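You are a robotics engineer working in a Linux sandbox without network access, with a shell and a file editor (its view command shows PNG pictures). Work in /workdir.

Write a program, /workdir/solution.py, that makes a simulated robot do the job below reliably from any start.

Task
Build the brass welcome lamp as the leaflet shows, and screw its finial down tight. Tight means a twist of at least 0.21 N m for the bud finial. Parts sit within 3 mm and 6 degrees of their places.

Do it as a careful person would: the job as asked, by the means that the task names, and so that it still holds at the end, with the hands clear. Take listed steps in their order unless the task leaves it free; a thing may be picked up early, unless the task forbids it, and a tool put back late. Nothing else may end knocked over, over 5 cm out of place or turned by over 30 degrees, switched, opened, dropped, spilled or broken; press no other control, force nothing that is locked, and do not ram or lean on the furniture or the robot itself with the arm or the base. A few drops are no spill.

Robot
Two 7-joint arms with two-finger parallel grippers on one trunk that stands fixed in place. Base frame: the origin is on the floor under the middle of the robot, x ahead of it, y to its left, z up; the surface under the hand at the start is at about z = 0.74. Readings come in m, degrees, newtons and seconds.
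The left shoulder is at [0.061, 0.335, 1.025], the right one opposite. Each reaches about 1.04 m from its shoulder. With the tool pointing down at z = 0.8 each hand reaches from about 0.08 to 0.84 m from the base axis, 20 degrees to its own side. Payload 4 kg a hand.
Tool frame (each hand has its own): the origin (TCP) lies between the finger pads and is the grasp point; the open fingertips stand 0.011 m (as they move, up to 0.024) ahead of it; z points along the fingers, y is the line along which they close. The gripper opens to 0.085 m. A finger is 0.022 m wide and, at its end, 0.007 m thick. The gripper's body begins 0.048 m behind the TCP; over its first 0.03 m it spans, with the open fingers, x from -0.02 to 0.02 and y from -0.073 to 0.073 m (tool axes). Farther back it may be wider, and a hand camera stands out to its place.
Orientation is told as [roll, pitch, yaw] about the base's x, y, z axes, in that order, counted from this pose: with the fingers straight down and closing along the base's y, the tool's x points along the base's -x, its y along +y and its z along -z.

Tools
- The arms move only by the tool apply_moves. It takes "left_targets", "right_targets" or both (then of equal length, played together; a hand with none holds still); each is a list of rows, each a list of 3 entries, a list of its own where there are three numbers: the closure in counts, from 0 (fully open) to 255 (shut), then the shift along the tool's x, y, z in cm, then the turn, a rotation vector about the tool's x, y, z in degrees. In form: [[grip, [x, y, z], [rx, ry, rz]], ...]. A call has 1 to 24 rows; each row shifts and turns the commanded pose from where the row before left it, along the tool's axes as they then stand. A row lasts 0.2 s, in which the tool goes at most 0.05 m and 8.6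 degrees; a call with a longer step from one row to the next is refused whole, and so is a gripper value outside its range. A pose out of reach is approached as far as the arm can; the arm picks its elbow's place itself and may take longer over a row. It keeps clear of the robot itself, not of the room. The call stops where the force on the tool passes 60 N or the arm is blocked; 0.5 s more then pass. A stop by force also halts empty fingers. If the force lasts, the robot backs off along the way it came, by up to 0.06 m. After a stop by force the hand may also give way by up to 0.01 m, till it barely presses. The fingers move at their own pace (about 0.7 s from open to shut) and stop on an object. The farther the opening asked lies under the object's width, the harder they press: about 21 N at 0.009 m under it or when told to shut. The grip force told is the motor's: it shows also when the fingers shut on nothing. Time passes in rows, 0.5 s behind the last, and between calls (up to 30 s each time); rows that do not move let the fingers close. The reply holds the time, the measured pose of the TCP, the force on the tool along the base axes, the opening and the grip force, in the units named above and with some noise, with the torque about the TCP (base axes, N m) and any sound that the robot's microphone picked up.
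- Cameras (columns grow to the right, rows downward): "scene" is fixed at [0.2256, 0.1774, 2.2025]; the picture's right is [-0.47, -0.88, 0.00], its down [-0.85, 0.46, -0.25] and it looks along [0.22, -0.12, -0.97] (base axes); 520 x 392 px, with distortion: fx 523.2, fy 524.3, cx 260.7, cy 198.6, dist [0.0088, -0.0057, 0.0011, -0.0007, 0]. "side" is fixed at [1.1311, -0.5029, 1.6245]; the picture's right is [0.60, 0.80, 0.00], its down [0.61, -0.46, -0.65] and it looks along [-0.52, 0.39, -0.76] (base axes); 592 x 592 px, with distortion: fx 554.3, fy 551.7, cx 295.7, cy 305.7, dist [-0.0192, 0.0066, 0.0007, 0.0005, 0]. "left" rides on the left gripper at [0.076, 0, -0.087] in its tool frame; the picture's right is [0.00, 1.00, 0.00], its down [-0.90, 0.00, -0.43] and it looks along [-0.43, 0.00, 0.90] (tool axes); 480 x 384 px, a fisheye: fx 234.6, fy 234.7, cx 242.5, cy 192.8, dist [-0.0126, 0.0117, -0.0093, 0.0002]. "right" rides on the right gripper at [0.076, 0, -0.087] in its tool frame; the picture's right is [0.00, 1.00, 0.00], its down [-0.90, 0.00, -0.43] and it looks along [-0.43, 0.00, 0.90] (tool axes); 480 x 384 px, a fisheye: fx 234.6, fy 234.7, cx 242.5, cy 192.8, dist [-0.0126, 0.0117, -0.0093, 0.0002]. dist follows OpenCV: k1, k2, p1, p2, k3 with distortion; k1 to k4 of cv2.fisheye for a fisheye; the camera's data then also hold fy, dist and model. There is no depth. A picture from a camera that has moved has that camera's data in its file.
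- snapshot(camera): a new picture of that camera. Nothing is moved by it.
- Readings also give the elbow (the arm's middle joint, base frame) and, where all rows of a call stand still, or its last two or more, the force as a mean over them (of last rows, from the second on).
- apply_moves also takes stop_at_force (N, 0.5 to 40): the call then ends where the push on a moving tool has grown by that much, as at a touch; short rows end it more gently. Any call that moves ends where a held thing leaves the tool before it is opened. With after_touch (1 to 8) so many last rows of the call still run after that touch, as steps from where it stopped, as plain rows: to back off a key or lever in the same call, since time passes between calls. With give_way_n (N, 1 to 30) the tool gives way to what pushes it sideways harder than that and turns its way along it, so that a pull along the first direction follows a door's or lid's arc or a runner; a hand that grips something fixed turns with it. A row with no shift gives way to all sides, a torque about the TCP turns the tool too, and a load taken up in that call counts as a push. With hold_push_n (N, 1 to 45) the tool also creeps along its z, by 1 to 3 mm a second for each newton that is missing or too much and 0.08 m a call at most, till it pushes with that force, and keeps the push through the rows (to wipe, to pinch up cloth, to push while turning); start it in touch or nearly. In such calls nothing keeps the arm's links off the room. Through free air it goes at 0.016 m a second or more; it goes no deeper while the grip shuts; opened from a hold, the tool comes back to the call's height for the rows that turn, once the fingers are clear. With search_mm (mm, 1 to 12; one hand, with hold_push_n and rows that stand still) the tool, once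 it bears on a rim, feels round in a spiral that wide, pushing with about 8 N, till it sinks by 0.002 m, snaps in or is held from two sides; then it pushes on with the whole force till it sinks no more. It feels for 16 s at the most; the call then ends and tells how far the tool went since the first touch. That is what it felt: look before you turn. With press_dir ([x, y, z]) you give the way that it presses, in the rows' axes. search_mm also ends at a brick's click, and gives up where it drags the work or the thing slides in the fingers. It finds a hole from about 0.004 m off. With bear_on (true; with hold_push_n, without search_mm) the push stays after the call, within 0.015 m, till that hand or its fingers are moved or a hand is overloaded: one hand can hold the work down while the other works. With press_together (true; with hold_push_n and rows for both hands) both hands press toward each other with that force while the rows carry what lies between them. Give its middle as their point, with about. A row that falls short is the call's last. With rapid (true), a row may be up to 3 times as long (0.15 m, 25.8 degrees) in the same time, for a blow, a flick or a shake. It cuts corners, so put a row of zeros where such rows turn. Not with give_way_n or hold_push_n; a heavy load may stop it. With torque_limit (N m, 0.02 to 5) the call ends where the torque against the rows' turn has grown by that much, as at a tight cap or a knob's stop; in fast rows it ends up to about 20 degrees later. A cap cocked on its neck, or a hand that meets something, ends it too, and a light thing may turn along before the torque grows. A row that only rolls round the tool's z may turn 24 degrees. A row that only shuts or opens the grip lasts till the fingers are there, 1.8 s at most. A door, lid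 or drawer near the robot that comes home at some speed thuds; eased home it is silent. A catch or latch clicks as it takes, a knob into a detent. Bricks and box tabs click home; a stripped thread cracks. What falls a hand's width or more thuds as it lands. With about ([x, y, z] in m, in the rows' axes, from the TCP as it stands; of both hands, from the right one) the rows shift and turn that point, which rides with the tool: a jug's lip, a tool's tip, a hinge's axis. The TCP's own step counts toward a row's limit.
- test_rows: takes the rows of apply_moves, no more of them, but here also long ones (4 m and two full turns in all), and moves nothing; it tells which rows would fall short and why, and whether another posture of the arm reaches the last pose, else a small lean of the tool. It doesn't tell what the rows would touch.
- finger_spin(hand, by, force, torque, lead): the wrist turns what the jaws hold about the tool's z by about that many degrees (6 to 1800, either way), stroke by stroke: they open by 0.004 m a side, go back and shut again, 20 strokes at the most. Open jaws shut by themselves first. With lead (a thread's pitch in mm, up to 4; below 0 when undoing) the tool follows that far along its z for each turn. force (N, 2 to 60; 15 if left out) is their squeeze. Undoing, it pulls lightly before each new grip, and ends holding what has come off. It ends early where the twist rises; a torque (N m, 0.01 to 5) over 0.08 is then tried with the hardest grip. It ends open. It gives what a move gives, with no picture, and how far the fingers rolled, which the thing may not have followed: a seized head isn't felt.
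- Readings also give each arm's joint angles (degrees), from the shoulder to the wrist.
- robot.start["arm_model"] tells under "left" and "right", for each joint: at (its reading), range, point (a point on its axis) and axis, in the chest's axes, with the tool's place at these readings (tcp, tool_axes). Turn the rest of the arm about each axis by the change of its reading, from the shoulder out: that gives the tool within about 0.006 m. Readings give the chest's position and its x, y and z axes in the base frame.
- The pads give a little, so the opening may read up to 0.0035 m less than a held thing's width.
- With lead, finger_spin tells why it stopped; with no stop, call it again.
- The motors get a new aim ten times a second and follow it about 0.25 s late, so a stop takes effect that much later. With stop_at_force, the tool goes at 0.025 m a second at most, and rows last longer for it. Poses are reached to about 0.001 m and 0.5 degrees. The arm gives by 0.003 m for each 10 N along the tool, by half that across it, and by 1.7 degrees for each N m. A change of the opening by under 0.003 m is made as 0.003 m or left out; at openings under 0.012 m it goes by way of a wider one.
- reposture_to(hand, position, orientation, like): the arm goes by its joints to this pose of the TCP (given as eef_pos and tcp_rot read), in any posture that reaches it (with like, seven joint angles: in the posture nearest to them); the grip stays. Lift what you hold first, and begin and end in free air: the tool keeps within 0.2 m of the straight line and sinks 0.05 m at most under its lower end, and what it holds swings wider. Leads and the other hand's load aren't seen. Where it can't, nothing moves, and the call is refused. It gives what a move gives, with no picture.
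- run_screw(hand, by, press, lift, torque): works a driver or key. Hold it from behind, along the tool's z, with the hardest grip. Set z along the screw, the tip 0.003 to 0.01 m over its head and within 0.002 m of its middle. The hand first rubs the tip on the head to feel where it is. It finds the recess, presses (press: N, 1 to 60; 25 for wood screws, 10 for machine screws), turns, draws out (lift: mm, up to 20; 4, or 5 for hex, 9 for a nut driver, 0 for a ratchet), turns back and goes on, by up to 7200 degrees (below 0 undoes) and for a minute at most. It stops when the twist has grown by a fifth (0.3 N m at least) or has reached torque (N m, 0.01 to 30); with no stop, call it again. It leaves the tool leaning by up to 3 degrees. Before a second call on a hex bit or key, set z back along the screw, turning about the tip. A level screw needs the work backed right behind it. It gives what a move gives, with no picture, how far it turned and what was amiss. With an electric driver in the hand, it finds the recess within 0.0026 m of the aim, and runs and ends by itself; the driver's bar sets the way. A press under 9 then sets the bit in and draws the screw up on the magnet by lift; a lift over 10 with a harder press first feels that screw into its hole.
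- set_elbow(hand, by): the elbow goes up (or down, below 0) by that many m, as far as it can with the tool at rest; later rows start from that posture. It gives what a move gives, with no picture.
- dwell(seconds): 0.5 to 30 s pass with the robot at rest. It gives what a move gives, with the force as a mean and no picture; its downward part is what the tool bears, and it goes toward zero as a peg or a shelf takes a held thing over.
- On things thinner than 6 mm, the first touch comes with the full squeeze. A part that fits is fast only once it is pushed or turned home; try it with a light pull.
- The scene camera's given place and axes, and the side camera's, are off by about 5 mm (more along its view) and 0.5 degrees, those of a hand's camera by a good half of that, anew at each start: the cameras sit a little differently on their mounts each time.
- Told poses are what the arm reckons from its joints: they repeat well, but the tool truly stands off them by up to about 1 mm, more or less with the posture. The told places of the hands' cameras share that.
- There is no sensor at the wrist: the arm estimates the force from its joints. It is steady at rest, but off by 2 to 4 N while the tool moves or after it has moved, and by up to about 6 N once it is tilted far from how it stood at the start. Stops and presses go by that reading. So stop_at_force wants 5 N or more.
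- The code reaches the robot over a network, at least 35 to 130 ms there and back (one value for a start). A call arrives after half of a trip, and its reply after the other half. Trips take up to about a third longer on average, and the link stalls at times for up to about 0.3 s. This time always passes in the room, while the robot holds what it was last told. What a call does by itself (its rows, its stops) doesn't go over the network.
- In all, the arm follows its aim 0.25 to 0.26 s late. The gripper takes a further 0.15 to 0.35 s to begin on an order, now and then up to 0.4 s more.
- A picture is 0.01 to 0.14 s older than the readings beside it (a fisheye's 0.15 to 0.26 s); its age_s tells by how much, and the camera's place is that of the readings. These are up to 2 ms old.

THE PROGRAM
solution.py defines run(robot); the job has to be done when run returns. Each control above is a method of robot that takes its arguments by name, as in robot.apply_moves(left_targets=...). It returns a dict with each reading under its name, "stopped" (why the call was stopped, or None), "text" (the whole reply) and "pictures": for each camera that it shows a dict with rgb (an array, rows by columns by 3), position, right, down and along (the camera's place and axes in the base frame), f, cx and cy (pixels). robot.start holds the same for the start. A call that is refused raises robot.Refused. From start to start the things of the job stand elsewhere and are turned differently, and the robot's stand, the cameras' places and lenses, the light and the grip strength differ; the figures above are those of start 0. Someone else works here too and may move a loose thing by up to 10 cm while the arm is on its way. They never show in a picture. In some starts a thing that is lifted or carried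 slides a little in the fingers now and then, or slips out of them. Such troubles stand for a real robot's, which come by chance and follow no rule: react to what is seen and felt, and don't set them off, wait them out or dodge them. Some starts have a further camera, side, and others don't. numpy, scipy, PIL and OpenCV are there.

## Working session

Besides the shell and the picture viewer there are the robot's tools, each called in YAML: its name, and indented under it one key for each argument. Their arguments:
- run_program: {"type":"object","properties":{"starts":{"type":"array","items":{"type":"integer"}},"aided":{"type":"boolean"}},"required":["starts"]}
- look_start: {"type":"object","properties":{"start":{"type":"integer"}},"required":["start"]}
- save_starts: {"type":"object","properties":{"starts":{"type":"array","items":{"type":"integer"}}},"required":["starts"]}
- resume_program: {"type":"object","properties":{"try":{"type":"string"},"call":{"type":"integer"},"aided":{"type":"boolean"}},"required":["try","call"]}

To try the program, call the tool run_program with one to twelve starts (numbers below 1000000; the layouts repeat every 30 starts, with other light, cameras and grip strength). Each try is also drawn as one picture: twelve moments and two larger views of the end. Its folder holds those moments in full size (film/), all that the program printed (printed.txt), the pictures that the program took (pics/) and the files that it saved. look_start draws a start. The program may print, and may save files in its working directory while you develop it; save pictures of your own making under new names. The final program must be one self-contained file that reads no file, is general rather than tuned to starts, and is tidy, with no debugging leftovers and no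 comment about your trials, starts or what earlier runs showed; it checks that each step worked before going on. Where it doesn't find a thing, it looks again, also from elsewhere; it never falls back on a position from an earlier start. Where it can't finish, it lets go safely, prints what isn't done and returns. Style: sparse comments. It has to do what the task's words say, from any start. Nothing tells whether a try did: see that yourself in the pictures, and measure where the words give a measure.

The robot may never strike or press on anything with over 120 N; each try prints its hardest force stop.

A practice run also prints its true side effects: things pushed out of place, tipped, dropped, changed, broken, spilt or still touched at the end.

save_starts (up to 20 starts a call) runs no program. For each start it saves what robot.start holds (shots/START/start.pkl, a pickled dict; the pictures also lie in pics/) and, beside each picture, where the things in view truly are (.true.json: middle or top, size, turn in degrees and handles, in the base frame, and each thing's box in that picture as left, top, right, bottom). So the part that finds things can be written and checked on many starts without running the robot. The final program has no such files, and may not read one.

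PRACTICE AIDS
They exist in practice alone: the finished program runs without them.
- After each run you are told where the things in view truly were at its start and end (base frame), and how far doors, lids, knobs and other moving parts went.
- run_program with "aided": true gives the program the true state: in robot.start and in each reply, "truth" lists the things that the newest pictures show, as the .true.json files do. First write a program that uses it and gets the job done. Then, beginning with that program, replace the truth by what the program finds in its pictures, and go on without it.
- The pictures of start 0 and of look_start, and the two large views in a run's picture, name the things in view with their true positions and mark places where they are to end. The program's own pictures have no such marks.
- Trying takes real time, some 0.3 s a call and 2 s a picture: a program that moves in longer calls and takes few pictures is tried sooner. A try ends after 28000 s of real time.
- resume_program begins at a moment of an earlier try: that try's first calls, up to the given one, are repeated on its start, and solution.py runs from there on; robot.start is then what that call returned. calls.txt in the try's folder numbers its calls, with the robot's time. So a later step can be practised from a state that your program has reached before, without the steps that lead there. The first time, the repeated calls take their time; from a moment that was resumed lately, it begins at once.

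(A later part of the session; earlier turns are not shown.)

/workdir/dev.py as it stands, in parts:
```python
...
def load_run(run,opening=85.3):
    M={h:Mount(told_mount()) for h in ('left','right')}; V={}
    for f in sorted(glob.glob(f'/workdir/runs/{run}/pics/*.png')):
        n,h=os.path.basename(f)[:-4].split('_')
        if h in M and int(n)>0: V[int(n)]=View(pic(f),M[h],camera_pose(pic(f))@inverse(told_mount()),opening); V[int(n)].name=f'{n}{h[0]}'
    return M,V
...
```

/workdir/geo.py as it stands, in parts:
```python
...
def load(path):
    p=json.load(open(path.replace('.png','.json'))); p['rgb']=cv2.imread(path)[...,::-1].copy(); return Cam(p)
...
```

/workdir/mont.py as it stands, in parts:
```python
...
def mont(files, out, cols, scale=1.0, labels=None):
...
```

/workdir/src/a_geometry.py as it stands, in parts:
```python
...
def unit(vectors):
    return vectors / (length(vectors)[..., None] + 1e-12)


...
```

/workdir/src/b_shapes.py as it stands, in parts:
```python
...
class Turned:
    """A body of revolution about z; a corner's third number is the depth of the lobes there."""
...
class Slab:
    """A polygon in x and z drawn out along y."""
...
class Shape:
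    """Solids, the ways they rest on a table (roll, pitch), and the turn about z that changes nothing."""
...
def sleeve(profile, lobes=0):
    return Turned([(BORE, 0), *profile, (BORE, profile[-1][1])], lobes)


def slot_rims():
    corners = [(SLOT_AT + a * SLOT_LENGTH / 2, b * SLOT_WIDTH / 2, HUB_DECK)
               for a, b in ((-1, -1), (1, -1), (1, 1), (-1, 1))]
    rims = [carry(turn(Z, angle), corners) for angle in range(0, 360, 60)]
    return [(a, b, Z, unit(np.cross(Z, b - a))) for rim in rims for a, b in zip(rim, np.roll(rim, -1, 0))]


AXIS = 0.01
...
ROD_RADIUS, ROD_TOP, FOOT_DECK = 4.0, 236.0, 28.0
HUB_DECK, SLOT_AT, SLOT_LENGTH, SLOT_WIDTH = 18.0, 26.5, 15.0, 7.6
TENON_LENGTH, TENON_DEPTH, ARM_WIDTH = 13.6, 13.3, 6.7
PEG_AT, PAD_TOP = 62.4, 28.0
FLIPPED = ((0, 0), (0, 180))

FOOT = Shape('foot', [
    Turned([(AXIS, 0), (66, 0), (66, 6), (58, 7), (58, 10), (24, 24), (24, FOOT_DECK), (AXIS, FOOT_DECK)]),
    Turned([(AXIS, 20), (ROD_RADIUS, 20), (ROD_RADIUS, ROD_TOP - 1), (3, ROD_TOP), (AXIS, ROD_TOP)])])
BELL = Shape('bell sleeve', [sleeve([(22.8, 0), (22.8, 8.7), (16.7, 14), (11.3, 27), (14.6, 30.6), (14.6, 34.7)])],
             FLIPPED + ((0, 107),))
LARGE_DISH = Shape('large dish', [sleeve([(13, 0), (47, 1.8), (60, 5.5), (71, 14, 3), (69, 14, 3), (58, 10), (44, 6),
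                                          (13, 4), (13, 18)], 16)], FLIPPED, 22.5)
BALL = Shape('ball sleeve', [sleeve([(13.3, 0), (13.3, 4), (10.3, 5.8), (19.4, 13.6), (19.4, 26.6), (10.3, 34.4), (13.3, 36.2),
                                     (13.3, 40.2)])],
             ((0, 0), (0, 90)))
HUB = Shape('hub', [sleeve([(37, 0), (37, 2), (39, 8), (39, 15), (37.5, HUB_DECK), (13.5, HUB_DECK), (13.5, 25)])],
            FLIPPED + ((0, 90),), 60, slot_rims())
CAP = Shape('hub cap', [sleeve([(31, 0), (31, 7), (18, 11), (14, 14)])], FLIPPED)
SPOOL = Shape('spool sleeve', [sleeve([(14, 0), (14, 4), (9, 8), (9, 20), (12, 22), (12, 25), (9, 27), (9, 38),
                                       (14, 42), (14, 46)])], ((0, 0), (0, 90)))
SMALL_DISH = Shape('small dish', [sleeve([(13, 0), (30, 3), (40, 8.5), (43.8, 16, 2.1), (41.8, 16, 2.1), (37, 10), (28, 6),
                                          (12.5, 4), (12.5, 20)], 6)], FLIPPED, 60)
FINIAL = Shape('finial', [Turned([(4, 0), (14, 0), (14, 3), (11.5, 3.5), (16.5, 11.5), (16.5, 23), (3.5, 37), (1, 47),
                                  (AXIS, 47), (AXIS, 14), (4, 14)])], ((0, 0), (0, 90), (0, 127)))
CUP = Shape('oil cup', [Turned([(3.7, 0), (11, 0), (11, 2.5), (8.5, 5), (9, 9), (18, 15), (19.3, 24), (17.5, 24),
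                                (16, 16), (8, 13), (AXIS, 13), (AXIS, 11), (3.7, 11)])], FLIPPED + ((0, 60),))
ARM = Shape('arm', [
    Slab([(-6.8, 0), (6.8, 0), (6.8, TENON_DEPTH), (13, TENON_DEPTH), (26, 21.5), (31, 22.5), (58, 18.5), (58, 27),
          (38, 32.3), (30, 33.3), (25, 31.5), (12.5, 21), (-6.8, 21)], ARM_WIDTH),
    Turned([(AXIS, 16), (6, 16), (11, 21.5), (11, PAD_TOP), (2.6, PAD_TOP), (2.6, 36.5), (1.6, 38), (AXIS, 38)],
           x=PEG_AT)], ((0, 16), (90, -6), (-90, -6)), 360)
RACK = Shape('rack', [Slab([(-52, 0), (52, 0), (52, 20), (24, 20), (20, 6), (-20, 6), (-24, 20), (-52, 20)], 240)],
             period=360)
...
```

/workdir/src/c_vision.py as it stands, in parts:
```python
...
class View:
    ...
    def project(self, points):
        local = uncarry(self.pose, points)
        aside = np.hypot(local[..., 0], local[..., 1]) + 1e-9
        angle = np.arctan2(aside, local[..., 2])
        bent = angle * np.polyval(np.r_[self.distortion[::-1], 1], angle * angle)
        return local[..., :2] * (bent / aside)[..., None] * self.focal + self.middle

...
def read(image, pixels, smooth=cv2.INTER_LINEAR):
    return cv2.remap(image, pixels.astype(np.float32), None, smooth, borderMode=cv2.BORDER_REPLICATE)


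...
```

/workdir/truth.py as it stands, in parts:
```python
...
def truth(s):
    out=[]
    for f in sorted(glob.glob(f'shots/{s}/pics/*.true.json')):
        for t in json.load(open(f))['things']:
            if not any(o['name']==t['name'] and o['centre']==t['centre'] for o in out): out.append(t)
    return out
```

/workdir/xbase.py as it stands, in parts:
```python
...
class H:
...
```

```bash
cd /workdir; cat dev.py devfit.py shapefit.py t2.py t3.py t4.py xbase.py ex3.py
```

```text
import glob,json,os,sys,time,pickle
import numpy as np, cv2
for f in sorted(glob.glob('/workdir/src/*.py')): exec(compile(open(f).read(),f,'exec'),globals())
from mont import mont
np.set_printoptions(precision=2,suppress=True,linewidth=200)
def pic(f):
    p=json.load(open(f.replace('.png','.json'))); p['rgb']=cv2.imread(f)[...,::-1].copy(); return p
def told_mount():
    T=shift(76,0,-87); a=math.radians(25.4); T[:3,:3]=np.array([[0,1,0],[-math.cos(a),0,-math.sin(a)],[-math.sin(a),0,math.cos(a)]]).T; return T
def load_run(run,opening=85.3):
    M={h:Mount(told_mount()) for h in ('left','right')}; V={}
    for f in sorted(glob.glob(f'/workdir/runs/{run}/pics/*.png')):
        n,h=os.path.basename(f)[:-4].split('_')
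        if h in M and int(n)>0: V[int(n)]=View(pic(f),M[h],camera_pose(pic(f))@inverse(told_mount()),opening); V[int(n)].name=f'{n}{h[0]}'
    return M,V
def draw(view,things,others=(),zoom=5,box=None,pad=14,keep=None,size=None):
    E=[Edges(t,view,others,keep=keep) for t in things]
    for e in E: e.measure(2)
    px=np.concatenate([e.pixels for e in E]) if E else np.zeros((0,2))
    if box is None:
        if not len(px): return np.zeros((50,50,3),np.uint8)
        box=np.r_[px.min(0)-pad,px.max(0)+pad].astype(int).clip(0,[479,383,479,383])
    if size: zoom=min(size[0]/(box[2]-box[0]),size[1]/(box[3]-box[1]))
    im=view.rgb[box[1]:box[3],box[0]:box[2],::-1]; im=(255*(im/255.*1.15).clip(0,1)**0.85).astype(np.uint8)
    im=cv2.resize(im,None,fx=zoom,fy=zoom,interpolation=cv2.INTER_CUBIC)
    q=lambda p:tuple(((p-box[:2]+0.5)*zoom-0.5).round().astype(int).tolist())
    for e in E:
        for p,n,o,w,ou in zip(e.pixels,e.normal,e.offset,e.weight,e.outer):
            if w>0: cv2.line(im,q(p),q(p+n*o),(0,0,255),1)
            cv2.circle(im,q(p),1,((255,255,0) if ou else (255,0,0)) if w>0 else (255,0,255),-1)
    return im
from dev import *
import re
def use_tcp(run,V):
    P=np.array([np.array(re.search(r'p \[(.*?)\]',l).group(1).split(),float)*1000 for l in open(f'runs/{run}/log.txt') if ' p [' in l])
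    for v in V.values():
        k=length(P-v.tool[:3,3]).argmin(); v.tool[:3,3]=P[k]
def place(shape,x,y,yaw=0,rest=0,z=0,spread=RESTING): return Thing(shape,shift(x,y,TABLE+z)@turn(Z,yaw)@shape.rests[rest],spread)
def bundle(things,views,reaches,by_colour=False,near=1e9,view_sigma=None,quiet=False):
    mounts=list({id(v.mount):v.mount for v in views}.values()); nt=len(things); nm=len(mounts)
    n=6*(nt+nm)+(3*len(views) if view_sigma else 0); priors=[t.pose for t in things]
    for v in views:
        if not hasattr(v,'tool0'): v.tool0=v.tool.copy()
    for reach in reaches:
        E=[(i,k,Edges(t,v,things,not by_colour)) for i,t in enumerate(things) for k,v in enumerate(views) if length(t.centre-v.eye)<near]
        rows=[]
        for i,k,e in E:
            e.measure(reach,by_colour); v=e.view; m=nt+[id(a) for a in mounts].index(id(v.mount)); R=v.tool[:3,:3]
            s=e.slopes(v.eye); J=[e.slopes(e.thing.centre),-s[:,:3]@R,-s[:,3:]@R]; idx=np.r_[6*i:6*i+6,6*m:6*m+6]
            if view_sigma: J.append(-e.gain); idx=np.r_[idx,6*(nt+nm)+3*k+np.arange(3)]
            rows.append((e,np.hstack(J),idx))
        sp=np.concatenate([t.spread for t in things]+[np.array([3,3,3,.4,.4,.4])]*nm+([np.full(3*len(views),view_sigma)] if view_sigma else []))
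        pull=np.concatenate([step_between(t.pose,p,t.shape.centre) for t,p in zip(things,priors)]+[step_between(m.pose,m.told,np.zeros(3)) for m in mounts]+([v.tool0[:3,3]-v.tool[:3,3] for v in views] if view_sigma else []))
        x=np.zeros(n)
        for sc in np.array([2,1.3,0.9,0.7])*reach:
            A=np.diag(sp**-2.); b=pull/sp**2; ss=sw=0
            for e,J,idx in rows:
                r=e.offset-J@x[idx]; w=e.robust_weight(r,max(sc,1)); A[np.ix_(idx,idx)]+=(J.T*w)@J; b[idx]+=(J.T*w)@e.offset; ss+=w@r**2; sw+=w.sum()
            x=np.linalg.solve(A,b)
        for i,t in enumerate(things): t.pose=nudged(t.pose,x[6*i:6*i+6],t.centre)
        for i,m in enumerate(mounts): m.pose=nudged(m.pose,x[6*(nt+i):6*(nt+i)+6],m.pose[:3,3])
        if view_sigma:
            for k,v in enumerate(views): v.tool[:3,3]+=x[6*(nt+nm)+3*k:][:3]
    if not quiet: print('rms %.3f w %.0f'%((ss/sw)**.5,sw),[step_between(m.told,m.pose,np.zeros(3)) for m in mounts])
def scene12(tcp):
    M,V=load_run('012_start2')
    if tcp: use_tcp('012_start2',V)
    R=[v for n,v in V.items() if n<50]; L=[v for n,v in V.items() if n>70]
    TR=[place(ARM,435,-462,6,1,spread=np.array([20,20,1,5,5,30])),place(ARM,565,-518,168,spread=np.array([20,20,1,3,3,30])),place(CUP,600,-437),place(ARM,383,-278,-96),place(ARM,617,-354,117)]
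    TL=[place(FINIAL,440,33,-98,1,spread=np.array([20,20,1,3,3,30])),place(BALL,444,129),place(SPOOL,513,79),place(CUP,489,-53),place(BELL,516,-134),place(FOOT,653,5),place(LARGE_DISH,630,180,-90),place(CAP,385,342),place(HUB,522,312,-95)]
    return M,R,L,TR,TL
if __name__=='__main__':
  for tcp in (0,1):
    M,R,L,TR,TL=scene12(tcp)
    for T,V in ((TR,R),(TL,L)):
        t=time.time(); bundle(T,V,(10,8,5,3),True,330); bundle(T,V,(2.5,1.5,1.5),near=330); print(time.time()-t,[t.centre for t in T[:3]])
  mont([draw(v,[t],TR,size=(430,330)) for t,vs in ((TR[0],(0,3)),(TR[1],(7,9,10,11))) for v in [R[k] for k in vs]]+[draw(L[k],[TL[i]],TL,size=(430,330)) for i,k in ((0,0),(0,6),(1,0),(2,5),(3,0),(5,1))],'v/a.png',4)
from devfit import *
class HandOcc:
    def __init__(s,tool,w): s.tool,s.w=tool,w
    def pierced(s,starts,ways,depth):
        if not len(starts): return np.zeros(0,bool)
        b=hand_boxes(s.w)[:4]; o=uncarry(s.tool,starts)[:,None]; r=1/((ways@s.tool[:3,:3])[:,None]+1e-9)
        a,c=(b[:,0]-.5-o)*r,(b[:,1]+.5-o)*r; e,l=np.minimum(a,c).max(-1),np.maximum(a,c).min(-1)
        return ((e<l)&(l>0)).any(1)
def datasets():
    out=[]
    M,R,L,TR,TL=scene12(1)
    for T,V in ((TR,R),(TL,L)):
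        bundle(T,V,(10,8,5,3),True,330,quiet=True); bundle(T,V,(2.5,1.5),near=330,quiet=True); out.append((T,V,330))
    M,V=load_run('007_start0'); T=[]; W=[]
    calibrate([V[n] for n in V if V[n].name[-1]=='r' and n<30] or [V[42]],[],()) 
    for sh,ns,h,w in ((BELL,(42,46,49),46,28.8),(BALL,(81,84,87),39,38.7),(HUB,(117,121,124),43,26.7),(CAP,(153,156,159),20,62),(SPOOL,(188,191,194),55,27.5),(SMALL_DISH,(222,225,228),37,24.8),(LARGE_DISH,(255,258,262),33,26)):
        best=None
        for yaw in np.arange(0,sh.period or 1,sh.period/6 or 1):
            t=Thing(sh,shift(470,80,1030-h)@turn(Z,yaw),np.array([20,20,20,1,1,30])); t.only=[V[n] for n in ns]; t.occ=[HandOcc(shift(470,80,1030)@turn(Z,90)@turn(Y,180),w)]
            sc=fit(t,t.only,t.occ,coarse=(14,10,8,5,3,3))
            if best is None or sc>best[0]: best=(sc,t)
        T.append(best[1]); W+=best[1].only
    out.append((T,W,400))
    M,V=load_run('008_start4'); T=[]; W=[]
    for sh,ns,h,w in ((CUP,[n for n in V if 110<=n<=133 and V[n].name[-1]=='r'],37,37.1),):
        t=Thing(sh,shift(450,0,1100-h),np.array([20,20,20,1,1,30])); t.only=[V[n] for n in ns]; t.occ=[]
        fit(t,t.only,t.occ,coarse=(14,10,8,5,3,3)); T.append(t); W+=t.only
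    out.append((T,W,400))
    return out

def params(sh):
    out=[]
    for si,s in enumerate(sh.solids):
        if isinstance(s,Turned):
            for k,(r,z,a) in enumerate(s.profile):
                if r>0.02: out.append((si,k,0))
                if z!=0: out.append((si,k,1))
                if a: out.append((si,k,2))
            if s.x: out.append((si,'x',0))
        else:
            for k,c in enumerate(s.outline.corners):
                out.append((si,k,0))
                if c[1]!=0: out.append((si,k,1))
            out.append((si,'w',0))
            if s.y: out.append((si,'y',0))
    return out
def dpoints(sh,P):
    PR=params(sh); D=np.zeros((len(P),len(PR),3)); own=np.argmin([np.abs(s.distance(P)) for s in sh.solids],0)
    for si,s in enumerate(sh.solids):
        I=np.flatnonzero(own==si); p=P[I]
        if not len(I): continue
        if isinstance(s,Turned):
            th=np.arctan2(p[:,1],p[:,0]-s.x); cs=np.cos(s.lobes*th); q=np.c_[np.hypot(p[:,0]-s.x,p[:,1]),p[:,2]]
            C=np.stack([s.profile[:,0]+s.profile[:,2]*cs[:,None],np.broadcast_to(s.profile[:,1],(len(p),len(s.profile)))],-1); e0=np.c_[np.cos(th),np.sin(th),0*th]
        else:
            q=p[:,[0,2]]; C=np.broadcast_to(s.outline.corners,(len(p),)+s.outline.corners.shape); e0=np.broadcast_to(X,p.shape); cs=None
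        S=np.roll(C,-1,1)-C; o=q[:,None]-C; t=np.clip((o*S).sum(-1)/((S*S).sum(-1)+1e-9),0,1); k=length(o-t[...,None]*S).argmin(1); t=t[np.arange(len(p)),k]; n=C.shape[1]
        for j,(sj,kk,c) in enumerate(PR):
            if sj!=si: continue
            if kk=='x': D[I,j]=X
            elif kk=='y': D[I,j]=Y
            elif kk=='w': D[I,j]=Y*((p[:,1]-s.y)/s.width)[:,None]
            else:
                w=(k==kk)*(1-t)+((k+1)%n==kk)*t
                D[I,j]=w[:,None]*(e0 if c==0 else Z if c==1 else e0*cs[:,None])
    return D
def update(sh,x):
    PR=params(sh); new=[]
    for si,s in enumerate(sh.solids):
        C=(s.profile if isinstance(s,Turned) else s.outline.corners).copy(); ex={'x':0,'y':0,'w':0}
        for (sj,k,c),d in zip(PR,x):
            if sj==si:
                if isinstance(k,str): ex[k]=d
                else: C[k,c]+=d
        new.append(Turned(C,s.lobes,s.x+ex['x']) if isinstance(s,Turned) else Slab(C,s.width+ex['w'],s.y+ex['y']))
    rests=sh.rests; sh.__init__(sh.name,new,period=sh.period,marks=slot_rims() if sh is HUB else ()); sh.rests=rests
def show(sh,sig=None):
    print(sh.name)
    for s in sh.solids:
        C=s.profile if isinstance(s,Turned) else s.outline.corners
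        print('  ',[tuple(float(round(v,1)) for v in c[:3 if len(c)>2 and c[2] else 2]) for c in C],round(getattr(s,'x',0) or getattr(s,'width',0),2),round(getattr(s,'y',0),2))
def refine(B,shapes,reaches,view_sigma=0.25,sigma=0.7):
    cols={}; n=0; sp=[]
    def add(key,s):
        nonlocal n
        if key not in cols: cols[key]=n+np.arange(len(s)); n+=len(s); sp.append(np.array(s,float))
    for sh in shapes: add(sh,[sigma]*len(params(sh)))
    for T,V,near in B:
        for t in T: add(t,t.spread); t.prior=getattr(t,'prior',t.pose)
        for v in V:
            add(v,[view_sigma if v.opening is not None else 0.001]*3); add(v.mount,MOUNT_SPREAD); v.tool0=getattr(v,'tool0',v.tool.copy())
    sp=np.concatenate(sp); total=np.zeros(n)
    for reach in reaches:
        rows=[]
        for T,V,near in B:
            for t in T:
                for v in getattr(t,'only',V):
                    if length(t.centre-v.eye)>near or (v.opening is None)!=(t.shape is FINGERS): continue
                    e=Edges(t,v,getattr(t,'occ',[o for o in T if o.shape is not FINGERS]),t.shape is not FINGERS,getattr(t,'keep',None)); e.measure(reach,t.shape is FINGERS)
                    if not len(e.index): continue
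                    R=v.tool[:3,:3]; s=-e.slopes(v.eye); J=[e.slopes(t.centre),s[:,:3]@R,s[:,3:]@R,-e.gain]; idx=[cols[t],cols[v.mount],cols[v]]
                    if t.shape in shapes: J.append(np.einsum('npi,ni->np',dpoints(t.shape,t.shape.points[e.index]),e.gain@t.pose[:3,:3])); idx.append(cols[t.shape])
                    rows.append((e,np.hstack(J),np.concatenate(idx)))
        pull=np.zeros(n)
        for key,c in cols.items():
            if isinstance(key,Thing): pull[c]=step_between(key.pose,key.prior,key.shape.centre)
            elif isinstance(key,Mount): pull[c]=step_between(key.pose,key.told,np.zeros(3))
            elif isinstance(key,View): pull[c]=key.tool0[:3,3]-key.tool[:3,3]
            else: pull[c]=-total[c]*0.5
        x=np.zeros(n)
        for sc in np.array([2,1.3,0.9,0.7])*reach:
            A=np.diag(sp**-2.); b=pull/sp**2; ss=sw=0
            for e,J,idx in rows:
                r=e.offset-J@x[idx]; w=e.robust_weight(r,max(sc,1)); A[np.ix_(idx,idx)]+=(J.T*w)@J; b[idx]+=(J.T*w)@e.offset; ss+=w@r**2; sw+=w.sum()
            x=np.linalg.solve(A,b)
        total+=x
        for key,c in cols.items():
            if isinstance(key,Thing): key.pose=nudged(key.pose,x[c],key.centre)
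            elif isinstance(key,Mount): key.pose=nudged(key.pose,x[c],key.pose[:3,3])
            elif isinstance(key,View): key.tool[:3,3]+=x[c]
        for sh in shapes: update(sh,x[cols[sh]])
        print('reach',reach,'rms %.3f w %.0f'%((ss/sw)**.5,sw),end='; ')
    print()
from devfit import *
from truth import truth
import ortho
def do(run,show=True):
    M,V=load_run(run); use_tcp(run,V); V=list(V.values()); t0=time.time()
    calibrate(V,[],(14,10,6,3,2,1.5)); m0=[step_between(m.told,m.pose,np.zeros(3)) for m in M.values()]
    low,high,F=find_furniture(V); t1=time.time()
    P=find_parts(V,low,high,F,KIT); t2=time.time()
    calibrate(V,P,(2.5,1.5,1.5)); m1=[step_between(m.told,m.pose,np.zeros(3)) for m in M.values()]
    print(run,len(P),'t %.1f %.1f %.1f'%(t1-t0,t2-t1,time.time()-t2),low,high,[(f.shape.name,f.pose[:2,3].round(),round(heading(f.pose[:3,0]))) for f in F])
    print('  mount',*m0,'->',*m1)
    T=truth(int(run.split('start')[1])%30); bad=[]
    for t in T:
        p=min(P,key=lambda p:length(p.centre[:2]-np.array(t['centre'][:2])*1000)); d=p.centre-np.array(t['centre'])*1000
        if length(d)>3.0 or p.shape.name.split()[0] not in t['name']: bad.append((t['name'],t['centre'],t['tilt'],p.shape.name,d.round(1)))
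    print('  bad',bad,'missing',[s.name for s in KIT if sum(p.shape is s for p in P)<KIT[s]],'low',[(p.shape.name,round(p.score,2)) for p in P if p.score<0.65],'odd',[p.shape.name for p in P if p.shape not in(ARM,FINIAL) and p.pose[2,2]<0.9])
    return M,V,F,P
if __name__=='__main__':
    for r in sys.argv[1:]: M,V,F,P=do(r)
    mont([draw(v,P+F,P+F,2,np.array([0,0,480,300])) for v in (V[2],V[5],V[10],V[13])],'v/a.png',2)
from devfit import *
import shapefit
B=shapefit.datasets()
B[3][0][0].only=[v for v in B[3][0][0].only][:1]
S=[BELL,BALL,HUB,CAP,SPOOL,SMALL_DISH,LARGE_DISH,CUP,ARM,FINIAL,FOOT]
shapefit.refine(B,[],(6,4,3),1.0)
shapefit.refine(B,S,(8,6,5,4,3,3,2,2,1.5,1.5),0.5,1.0)
for s in S: shapefit.show(s)
ims=[]
for T,V,_ in B[2:]:
    for t in T:
        vs=getattr(t,'only',V)
        ims+= [draw(v,[t],getattr(t,'occ',[]),size=(300,220)) for v in vs[:3]]
ims+=[draw(B[0][1][k],[B[0][0][2]],size=(300,220)) for k in (7,8)]
mont(ims,'v/a.png',6)
from t2 import *
from shapefit import HandOcc
def rectv(v,o,W,H,s=0.1,gain=1.3):
    d=unit((o-v.eye)*[1,1,0]); ex=np.cross(d,Z)
    U,Vv=np.meshgrid(np.arange(W[0],W[1],s),np.arange(H[1],H[0],-s)); uv=v.project(o+U[...,None]*ex+Vv[...,None]*Z)
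    I=read(v.rgb[...,::-1].copy(),uv,cv2.INTER_CUBIC); I=(255*np.clip(I/255.*gain,0,1)**0.8).astype(np.uint8); J=I.copy()
    for g in range(int(np.ceil(W[0]/5))*5,int(W[1]),5):
        x=int((g-W[0])/s); cv2.line(J,(x,0),(x,9999),(255,255,0) if g%10==0 else (128,128,0),1)
        if g%10==0: [cv2.putText(K,str(g),(x+2,I.shape[0]-4),0,0.4,(0,0,255),1) for K in (I,J)]
    for g in range(int(np.ceil(H[0]/5))*5,int(H[1]),5):
        y=int((H[1]-g)/s); cv2.line(J,(0,y),(9999,y),(255,255,0) if g%10==0 else (128,128,0),1)
        if g%10==0: [cv2.putText(K,str(g),(2,y-2),0,0.4,(0,0,255),1) for K in (I,J)]
    return cv2.addWeighted(I,0.7,J,0.3,0)
if __name__=='__main__':
    M0,*_=do('011_start0'); M4,V4,F4,P4=do('011_start4')
    pickle.dump({0:{h:m.pose for h,m in M0.items()},4:{h:m.pose for h,m in M4.items()}},open('v/mounts.pkl','wb'))
    ims=[]
    M,V=load_run('007_start0'); M['right'].pose=M0['right'].pose
    for sh,ns,h,w in ((HUB,(117,121,124),43,26.7),(SMALL_DISH,(222,225,228),37,24.8),(LARGE_DISH,(255,258,262),33,26)):
        o=np.array([470,80,1030-h]); print(V[ns[0]].eye-o)
        ims.append(rectv(V[ns[0]],o,(-15,78),(-8,32)))
    M,V=load_run('008_start4'); M['right'].pose=M4['right'].pose
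    ns=[n for n in V if 110<=n<=133 and V[n].name[-1]=='r']; print(ns,V[ns[0]].eye-[450,0,1063])
    ims.append(rectv(V[ns[0]],np.array([450,0,1100-37]),(-40,53),(-8,32)))
    f=[p for p in P4 if p.shape is FOOT][0]; o=f.pose[:3,3]; print(o,V[35].eye-o,V[23].eye-o)
    ims.append(rectv(V[35],o,(-15,78),(-4,36)))
    ims.append(rectv(V[23],o,(-40,53),(205,245)))
    mont(ims,'v/a.png',2)
import numpy as np, cv2, math, time, pickle
from scipy.spatial.transform import Rotation as Rot
R0=np.diag([-1.,1.,-1.])
LOG=open('log.txt','w')
def log(*a):
    print(*a,file=LOG); LOG.flush()
def rpy(r,p,y): return Rot.from_euler('xyz',[r,p,y],degrees=True).as_matrix()@R0
def Rz(a): return Rot.from_euler('z',a,degrees=True).as_matrix()
def swing_twist(R):
    z=-R[:,2]; ax=np.cross([0,0,1],z); s=np.linalg.norm(ax); v=ax/(s+1e-12)*math.atan2(s,z[2])
    M=Rot.from_rotvec(-v).as_matrix()@R@R0
    return v,math.degrees(math.atan2(M[1,0],M[0,0]))
class H:
    def __init__(s,robot,name):
        s.r=robot; s.n=name; s.last=robot.start; s.g=0; s.p,s.R=s.meas(); s.sh=np.array([0.06,0.33 if name=='left' else -0.33,1.025])
        az=s.az(s.p); q7=s.last[name+'_joint angles'][6]; a7=q7 if name=='left' else -q7
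        y=swing_twist(s.R)[1]; s.yaw=y+360*round((az+180-a7-y)/360)
    def az(s,p): return math.degrees(math.atan2(p[1]-s.sh[1],p[0]-s.sh[0]))
    def meas(s): return np.array(s.last[s.n+'_eef_pos']), rpy(*s.last[s.n+'_tcp_rot'])
    def rd(s,k): return s.last[s.n+'_'+k]
    def rep(s,tag=''):
        p,R=s.meas()
        log(tag,s.n[0],'t',s.last['time'],'p',p,'e',((p-s.p)*1000).round(1),np.degrees(Rot.from_matrix(R@s.R.T).as_rotvec()).round(1),'F',s.rd('ft_force'),'M',s.rd('moment'),'w',s.rd('width'),s.rd('gripper_force'),'q',np.round(s.rd('joint angles')).astype(int),s.last['stopped'] or '')
        ex=[l for l in s.last['text'].split('\n') if not l.startswith(('left','right','chest','time','truth')) and l.strip() and 'centre' not in l]
        if ex: log('    ',' | '.join(ex)[:600])
    def go(s,p,R=None,step=0.045,turn=8.0,still=0,tag='',**k):
        p=np.array(p,float); R=s.R if R is None else R
        v0,_=swing_twist(s.R); v1,y1=swing_twist(R)
        mid=s.az(p-R[:,2]*0.31)+180
        y1=y1+360*round(((s.yaw if abs((y1-s.yaw+180)%360-180)<3 else mid)-y1)/360)
        n=max(1,math.ceil(np.linalg.norm(p-s.p)/step),math.ceil((abs(y1-s.yaw)+np.degrees(np.linalg.norm(v1-v0)))/turn))
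        P=[(s.p+(p-s.p)*i/n,Rot.from_rotvec(v0+(v1-v0)*i/n).as_matrix()@Rz(s.yaw+(y1-s.yaw)*i/n)@R0) for i in range(n+1)]
        rows=[[s.g,(a[1].T@(b[0]-a[0])*100).tolist(),np.degrees(Rot.from_matrix(a[1].T@b[1]).as_rotvec()).tolist()] for a,b in zip(P,P[1:])]+[[s.g,[0,0,0],[0,0,0]]]*still
        s.p,s.R,s.yaw=p,R,y1
        for i in range(0,len(rows),24):
            s.last=s.r.apply_moves(**{s.n+'_targets':rows[i:i+24]},**k)
            if s.last['stopped']: break
        s.rep(tag)
        if s.last['stopped'] or 'hold_push_n' in k or 'give_way_n' in k: s.sync()
        return s.last
    def sync(s):
        s.p,s.R=s.meas(); y=swing_twist(s.R)[1]; s.yaw=y+360*round((s.yaw-y)/360)
    def by(s,d,**k): return s.go(s.p+np.array(d),**k)
    def grip(s,w):
        s.g=int(round(255*(1-w/0.0853))); s.last=s.r.apply_moves(**{s.n+'_targets':[[s.g,[0,0,0],[0,0,0]]]}); s.rep('grip')
    def push(s,f,n=2,**k):
        s.last=s.r.apply_moves(**{s.n+'_targets':[[s.g,[0,0,0],[0,0,0]]]*n},hold_push_n=f,press_dir=(s.R.T@[0,0,-1]).tolist(),**k); s.rep('push'); s.sync()
    def snap(s): return s.r.snapshot(camera=s.n)['pictures'][s.n]
    def dwell(s,t=1): s.last=s.r.dwell(seconds=t); s.rep('dwell')
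def run(robot):
    L=H(robot,'left'); R=H(robot,'right')
    for h in (L,R): h.go([h.p[0]-0.02,h.p[1],max(h.p[2],1.06)])
    for h,sg in ((R,-1),(L,1)):
        h.go([0.36,0.5*sg,1.12],rpy(0,0,180-90*sg))
        if h.rd('joint angles')[1]<0:
            h.last=robot.reposture_to(hand=h.n,position=list(h.p),orientation=[0,0,180-90*sg],like=[-25,10,0,90,0,85,120]); h.rep('repost'); h.sync()
    for h,sg in ((L,1),(R,-1)):
        for x,yaw,ys in ((0.42,180-90*sg,(0.526,0.376,0.226,0.076)),(0.62,180+90*sg,(0.076,0.226,0.376,0.526))):
            for y in ys:
                h.go([x,y*sg,1.03],rpy(0,0,yaw),still=2); h.snap()
        h.go([0.36,0.5*sg,1.12],rpy(0,0,180))
```

View /workdir/start0/pics/000_side.png

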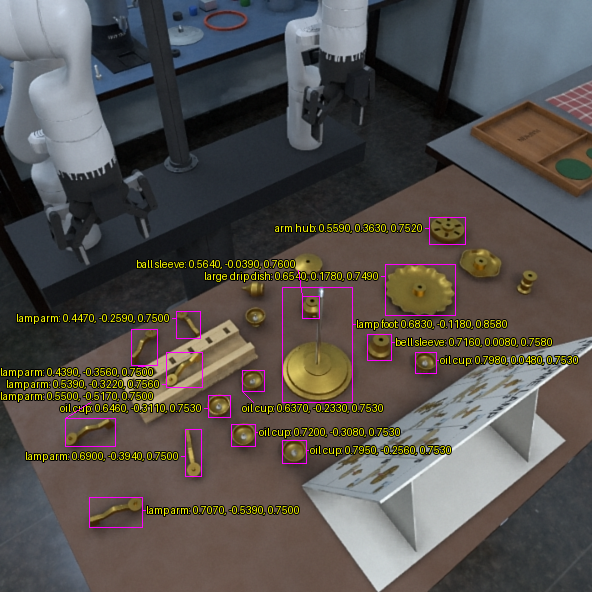

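View /workdir/v/leaflet.png

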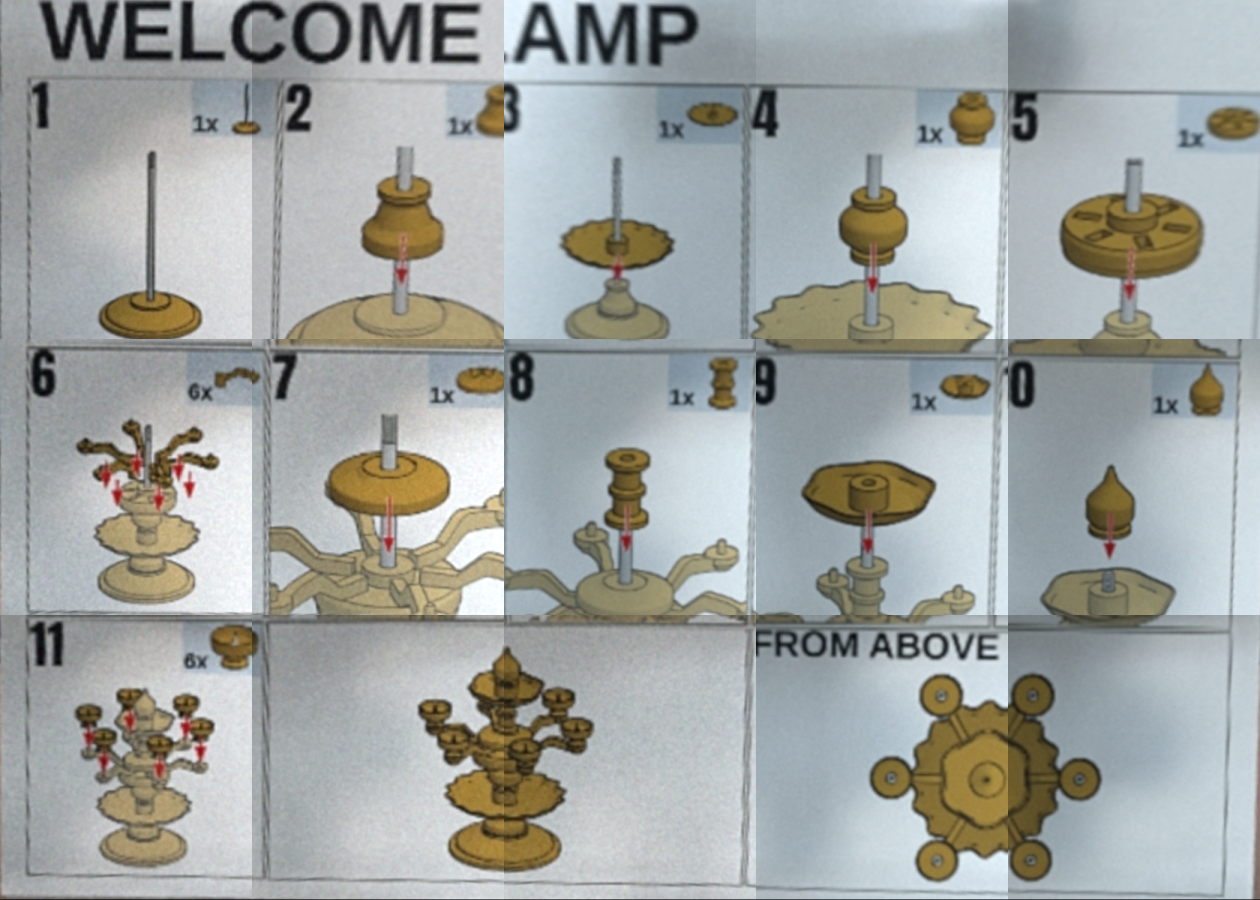

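```bash
cd /workdir; cat > t4.py <<'E'
from devfit import *
def rectv(v,o,W,H,s=0.1,gain=1.3):
    d=unit((o-v.eye)*[1,1,0]); ex=np.cross(d,Z)
    U,Vv=np.meshgrid(np.arange(W[0],W[1],s),np.arange(H[1],H[0],-s)); uv=v.project(o+U[...,None]*ex+Vv[...,None]*Z)
    I=read(v.rgb[...,::-1].copy(),uv,cv2.INTER_CUBIC); I=(255*np.clip(I/255.*gain,0,1)**0.8).astype(np.uint8); J=I.copy()
    for g in range(int(np.ceil(W[0]/5))*5,int(W[1]),5):
        x=int((g-W[0])/s); cv2.line(J,(x,0),(x,9999),(255,255,0) if g%10==0 else (128,128,0),1)
        if g%10==0: [cv2.putText(K,str(g),(x+2,I.shape[0]-4),0,0.4,(0,0,255),1) for K in (I,J)]
    for g in range(int(np.ceil(H[0]/5))*5,int(H[1]),5):
        y=int((H[1]-g)/s); cv2.line(J,(0,y),(9999,y),(255,255,0) if g%10==0 else (128,128,0),1)
        if g%10==0: [cv2.putText(K,str(g),(2,y-2),0,0.4,(0,0,255),1) for K in (I,J)]
    return cv2.addWeighted(I,0.75,J,0.25,0)
if __name__=='__main__':
    MM=pickle.load(open('v/mounts.pkl','rb'))
    ims=[]
    M,V=load_run('007_start0'); M['right'].pose=MM[0]['right']
    for sh,ns,h,w in ((HUB,(117,121,124),43,26.7),(SMALL_DISH,(222,225,228),37,24.8),(LARGE_DISH,(255,258,262),33,26)):
        o=np.array([470,80,1030-h]); print(V[ns[0]].eye-o)
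        ims.append(rectv(V[ns[0]],o,(-15,78),(-8,32),0.14))
    M,V=load_run('008_start4'); M['right'].pose=MM[4]['right']
    ns=[n for n in V if 110<=n<=133 and V[n].name[-1]=='r']; print(ns,[V[n].eye-[450,0,1063] for n in ns])
    ims.append(rectv(V[ns[0]],np.array([450,0,1100-37]),(-40,53),(-8,32),0.14))
    from truth import truth
    f=[t for t in truth(4) if 'foot' in t['name']][0]; o=np.r_[np.array(f['centre'][:2])*1000,740]; print(o,V[35].eye-o,V[23].eye-o)
    ims.append(rectv(V[35],o,(-15,78),(-4,36),0.14))
    ims.append(rectv(V[23],o,(-40,53),(205,245),0.14))
    mont(ims,'v/a.png',2)
E
python3 t4.py
```

```text
[ -0.64 -74.7   12.74]
[ -1.74 -73.91  11.34]
[  -1.84 -101.8     9.55]
[110, 115, 119, 124, 128, 133] [array([  0.23, -75.27,  19.07]), array([  0.31, -61.48,  13.67]), array([  0.63, -60.48,  33.77]), array([ -0.28, -65.27,  18.97]), array([  0.12, -76.18,  18.87]), array([ -0.18, -75.88,  28.37])]
[514. 159. 740.] [   0.33 -130.37  163.82] [  0.63 -74.64 238.42]
```

View /workdir/v/a.png

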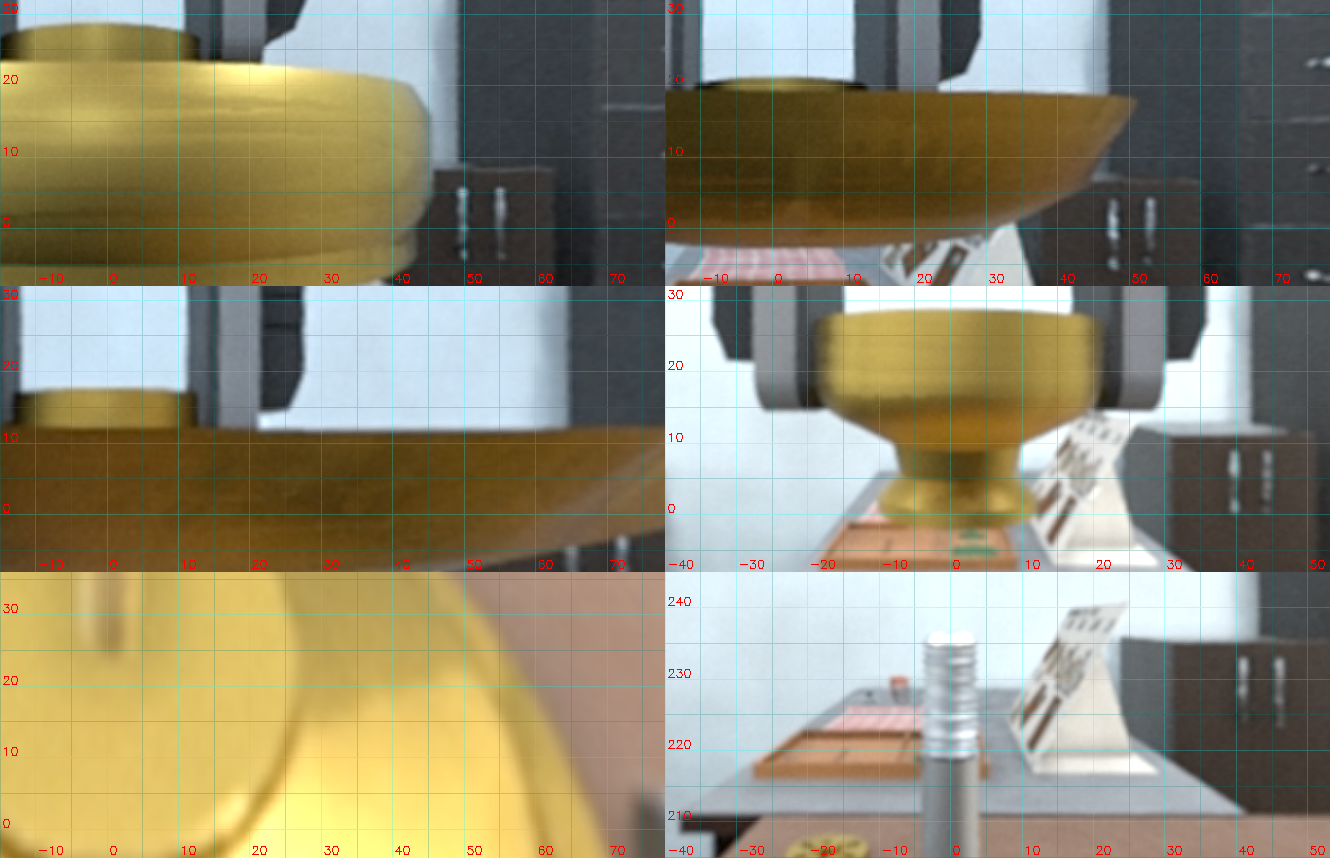

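```bash
cd /workdir; python3 - <<'E'
import re
s=open('src/b_shapes.py').read()
a=s.index("FOOT = Shape('foot'"); b=s.index("RACK = Shape(")
s=s[:a]+'''FOOT = Shape('foot', [
    Turned([(AXIS, 0), (66, 0), (66, 6), (58, 7), (58, 10), (24, 24), (24, FOOT_DECK), (AXIS, FOOT_DECK)]),
    Turned([(AXIS, 20), (ROD_RADIUS, 20), (ROD_RADIUS, ROD_TOP - 1), (3, ROD_TOP), (AXIS, ROD_TOP)])])
BELL = Shape('bell sleeve', [sleeve([(22.8, 0), (22.8, 8.7), (16.7, 14), (11.3, 27), (14.6, 30.6), (14.6, 34.7)])],
             FLIPPED + ((0, 107),))
LARGE_DISH = Shape('large dish', [sleeve([(13, 0), (47, 1.8), (60, 5.5), (71, 14, 3), (69, 14, 3), (58, 10), (44, 6),
                                          (13, 4), (13, 18)], 16)], FLIPPED, 22.5)
BALL = Shape('ball sleeve', [sleeve([(13.3, 0), (13.3, 4), (10.3, 5.8), (19.4, 13.6), (19.4, 26.6), (10.3, 34.4),
                                     (13.3, 36.2), (13.3, 40.2)])], ((0, 0), (0, 90)))
HUB = Shape('hub', [sleeve([(38, 0), (38, 2), (39.5, 6.7), (39.5, 14.2), (38, HUB_DECK), (14, HUB_DECK), (14, 25)])],
            FLIPPED + ((0, 90),), 60, slot_rims())
CAP = Shape('hub cap', [sleeve([(31.5, 0), (31.5, 7.7), (17.7, 10.9), (13.8, 13.8)])], FLIPPED)
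SPOOL = Shape('spool sleeve', [sleeve([(14, 0), (14, 4), (9.1, 7.2), (9.1, 19.4), (11.7, 21.1), (11.7, 24.9),
                                       (9.1, 26.6), (9.1, 38.8), (14, 42), (14, 46)])], ((0, 0), (0, 90)))
SMALL_DISH = Shape('small dish', [sleeve([(13, 0), (30, 3), (40, 8.5), (43.8, 16, 2.1), (41.8, 16, 2.1), (37, 10),
                                          (28, 6), (12.5, 4), (12.5, 20)], 6)], FLIPPED, 60)
FINIAL = Shape('finial', [Turned([(4, 0), (14.2, 0), (14.2, 3.2), (11.5, 3.5), (16.2, 12), (16.2, 23), (4.2, 37.7),
                                  (0.7, 48), (AXIS, 48), (AXIS, 14), (4, 14)])], ((0, 0), (0, 90), (0, 127)))
CUP = Shape('oil cup', [Turned([(3.7, 0), (11, 0), (11, 2.2), (8, 5), (8.3, 10), (19.1, 16), (19.1, 26), (17.3, 26),
                                (17.3, 17.5), (8, 14), (AXIS, 14), (AXIS, 11), (3.7, 11)])], FLIPPED + ((0, 60),))
ARM = Shape('arm', [
    Slab([(-6.8, 0), (6.8, 0), (6.8, TENON_DEPTH), (12.6, TENON_DEPTH), (26.4, 21.6), (31.6, 23.3), (58, 17.8),
          (58, 26.2), (38.9, 32.2), (29.4, 33.5), (25.7, 31.9), (13, 20.7), (-6.8, 20.7)], ARM_WIDTH),
    Turned([(AXIS, 16), (6, 16), (11, 21.5), (11, PAD_TOP), (2.6, PAD_TOP), (2.6, 36), (1.6, 37), (AXIS, 37)],
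           x=PEG_AT)], ((0, 16), (90, -6), (-90, -6)), 360)
'''+s[b:]
s=s.replace("HUB_DECK, SLOT_AT, SLOT_LENGTH, SLOT_WIDTH = 18.0,","HUB_DECK, SLOT_AT, SLOT_LENGTH, SLOT_WIDTH = 17.5,").replace("13.6, 13.3, 6.7","13.6, 13.3, 6.5").replace("PEG_AT, PAD_TOP = 62.4","PEG_AT, PAD_TOP = 62.0")
open('src/b_shapes.py','w').write(s)
E
python3 - <<'E'
import sys; sys.path.insert(0,'/workdir')
from devfit import *
M,V=load_run('008_start4')
ims=[]
for n in (7,12,17,35):
    if n in V: ims.append(cv2.resize((255*(V[n].rgb[:300,:,::-1]/255.*1.15).clip(0,1)**0.85).astype(np.uint8),None,fx=1.4,fy=1.4,interpolation=cv2.INTER_CUBIC))
print([ (n,V[n].eye.round()) for n in V if n<40])
mont(ims,'v/a.png',2)
E
```

```text
[(7, array([430., -74., 937.])), (10, array([430., -74., 897.])), (14, array([ 430., -108.,  877.])), (17, array([ 430., -168.,  828.])), (23, array([515.,  85., 975.])), (26, array([514.,  94., 985.])), (30, array([ 516.,  122., 1020.])), (35, array([514.,  29., 901.]))]
```

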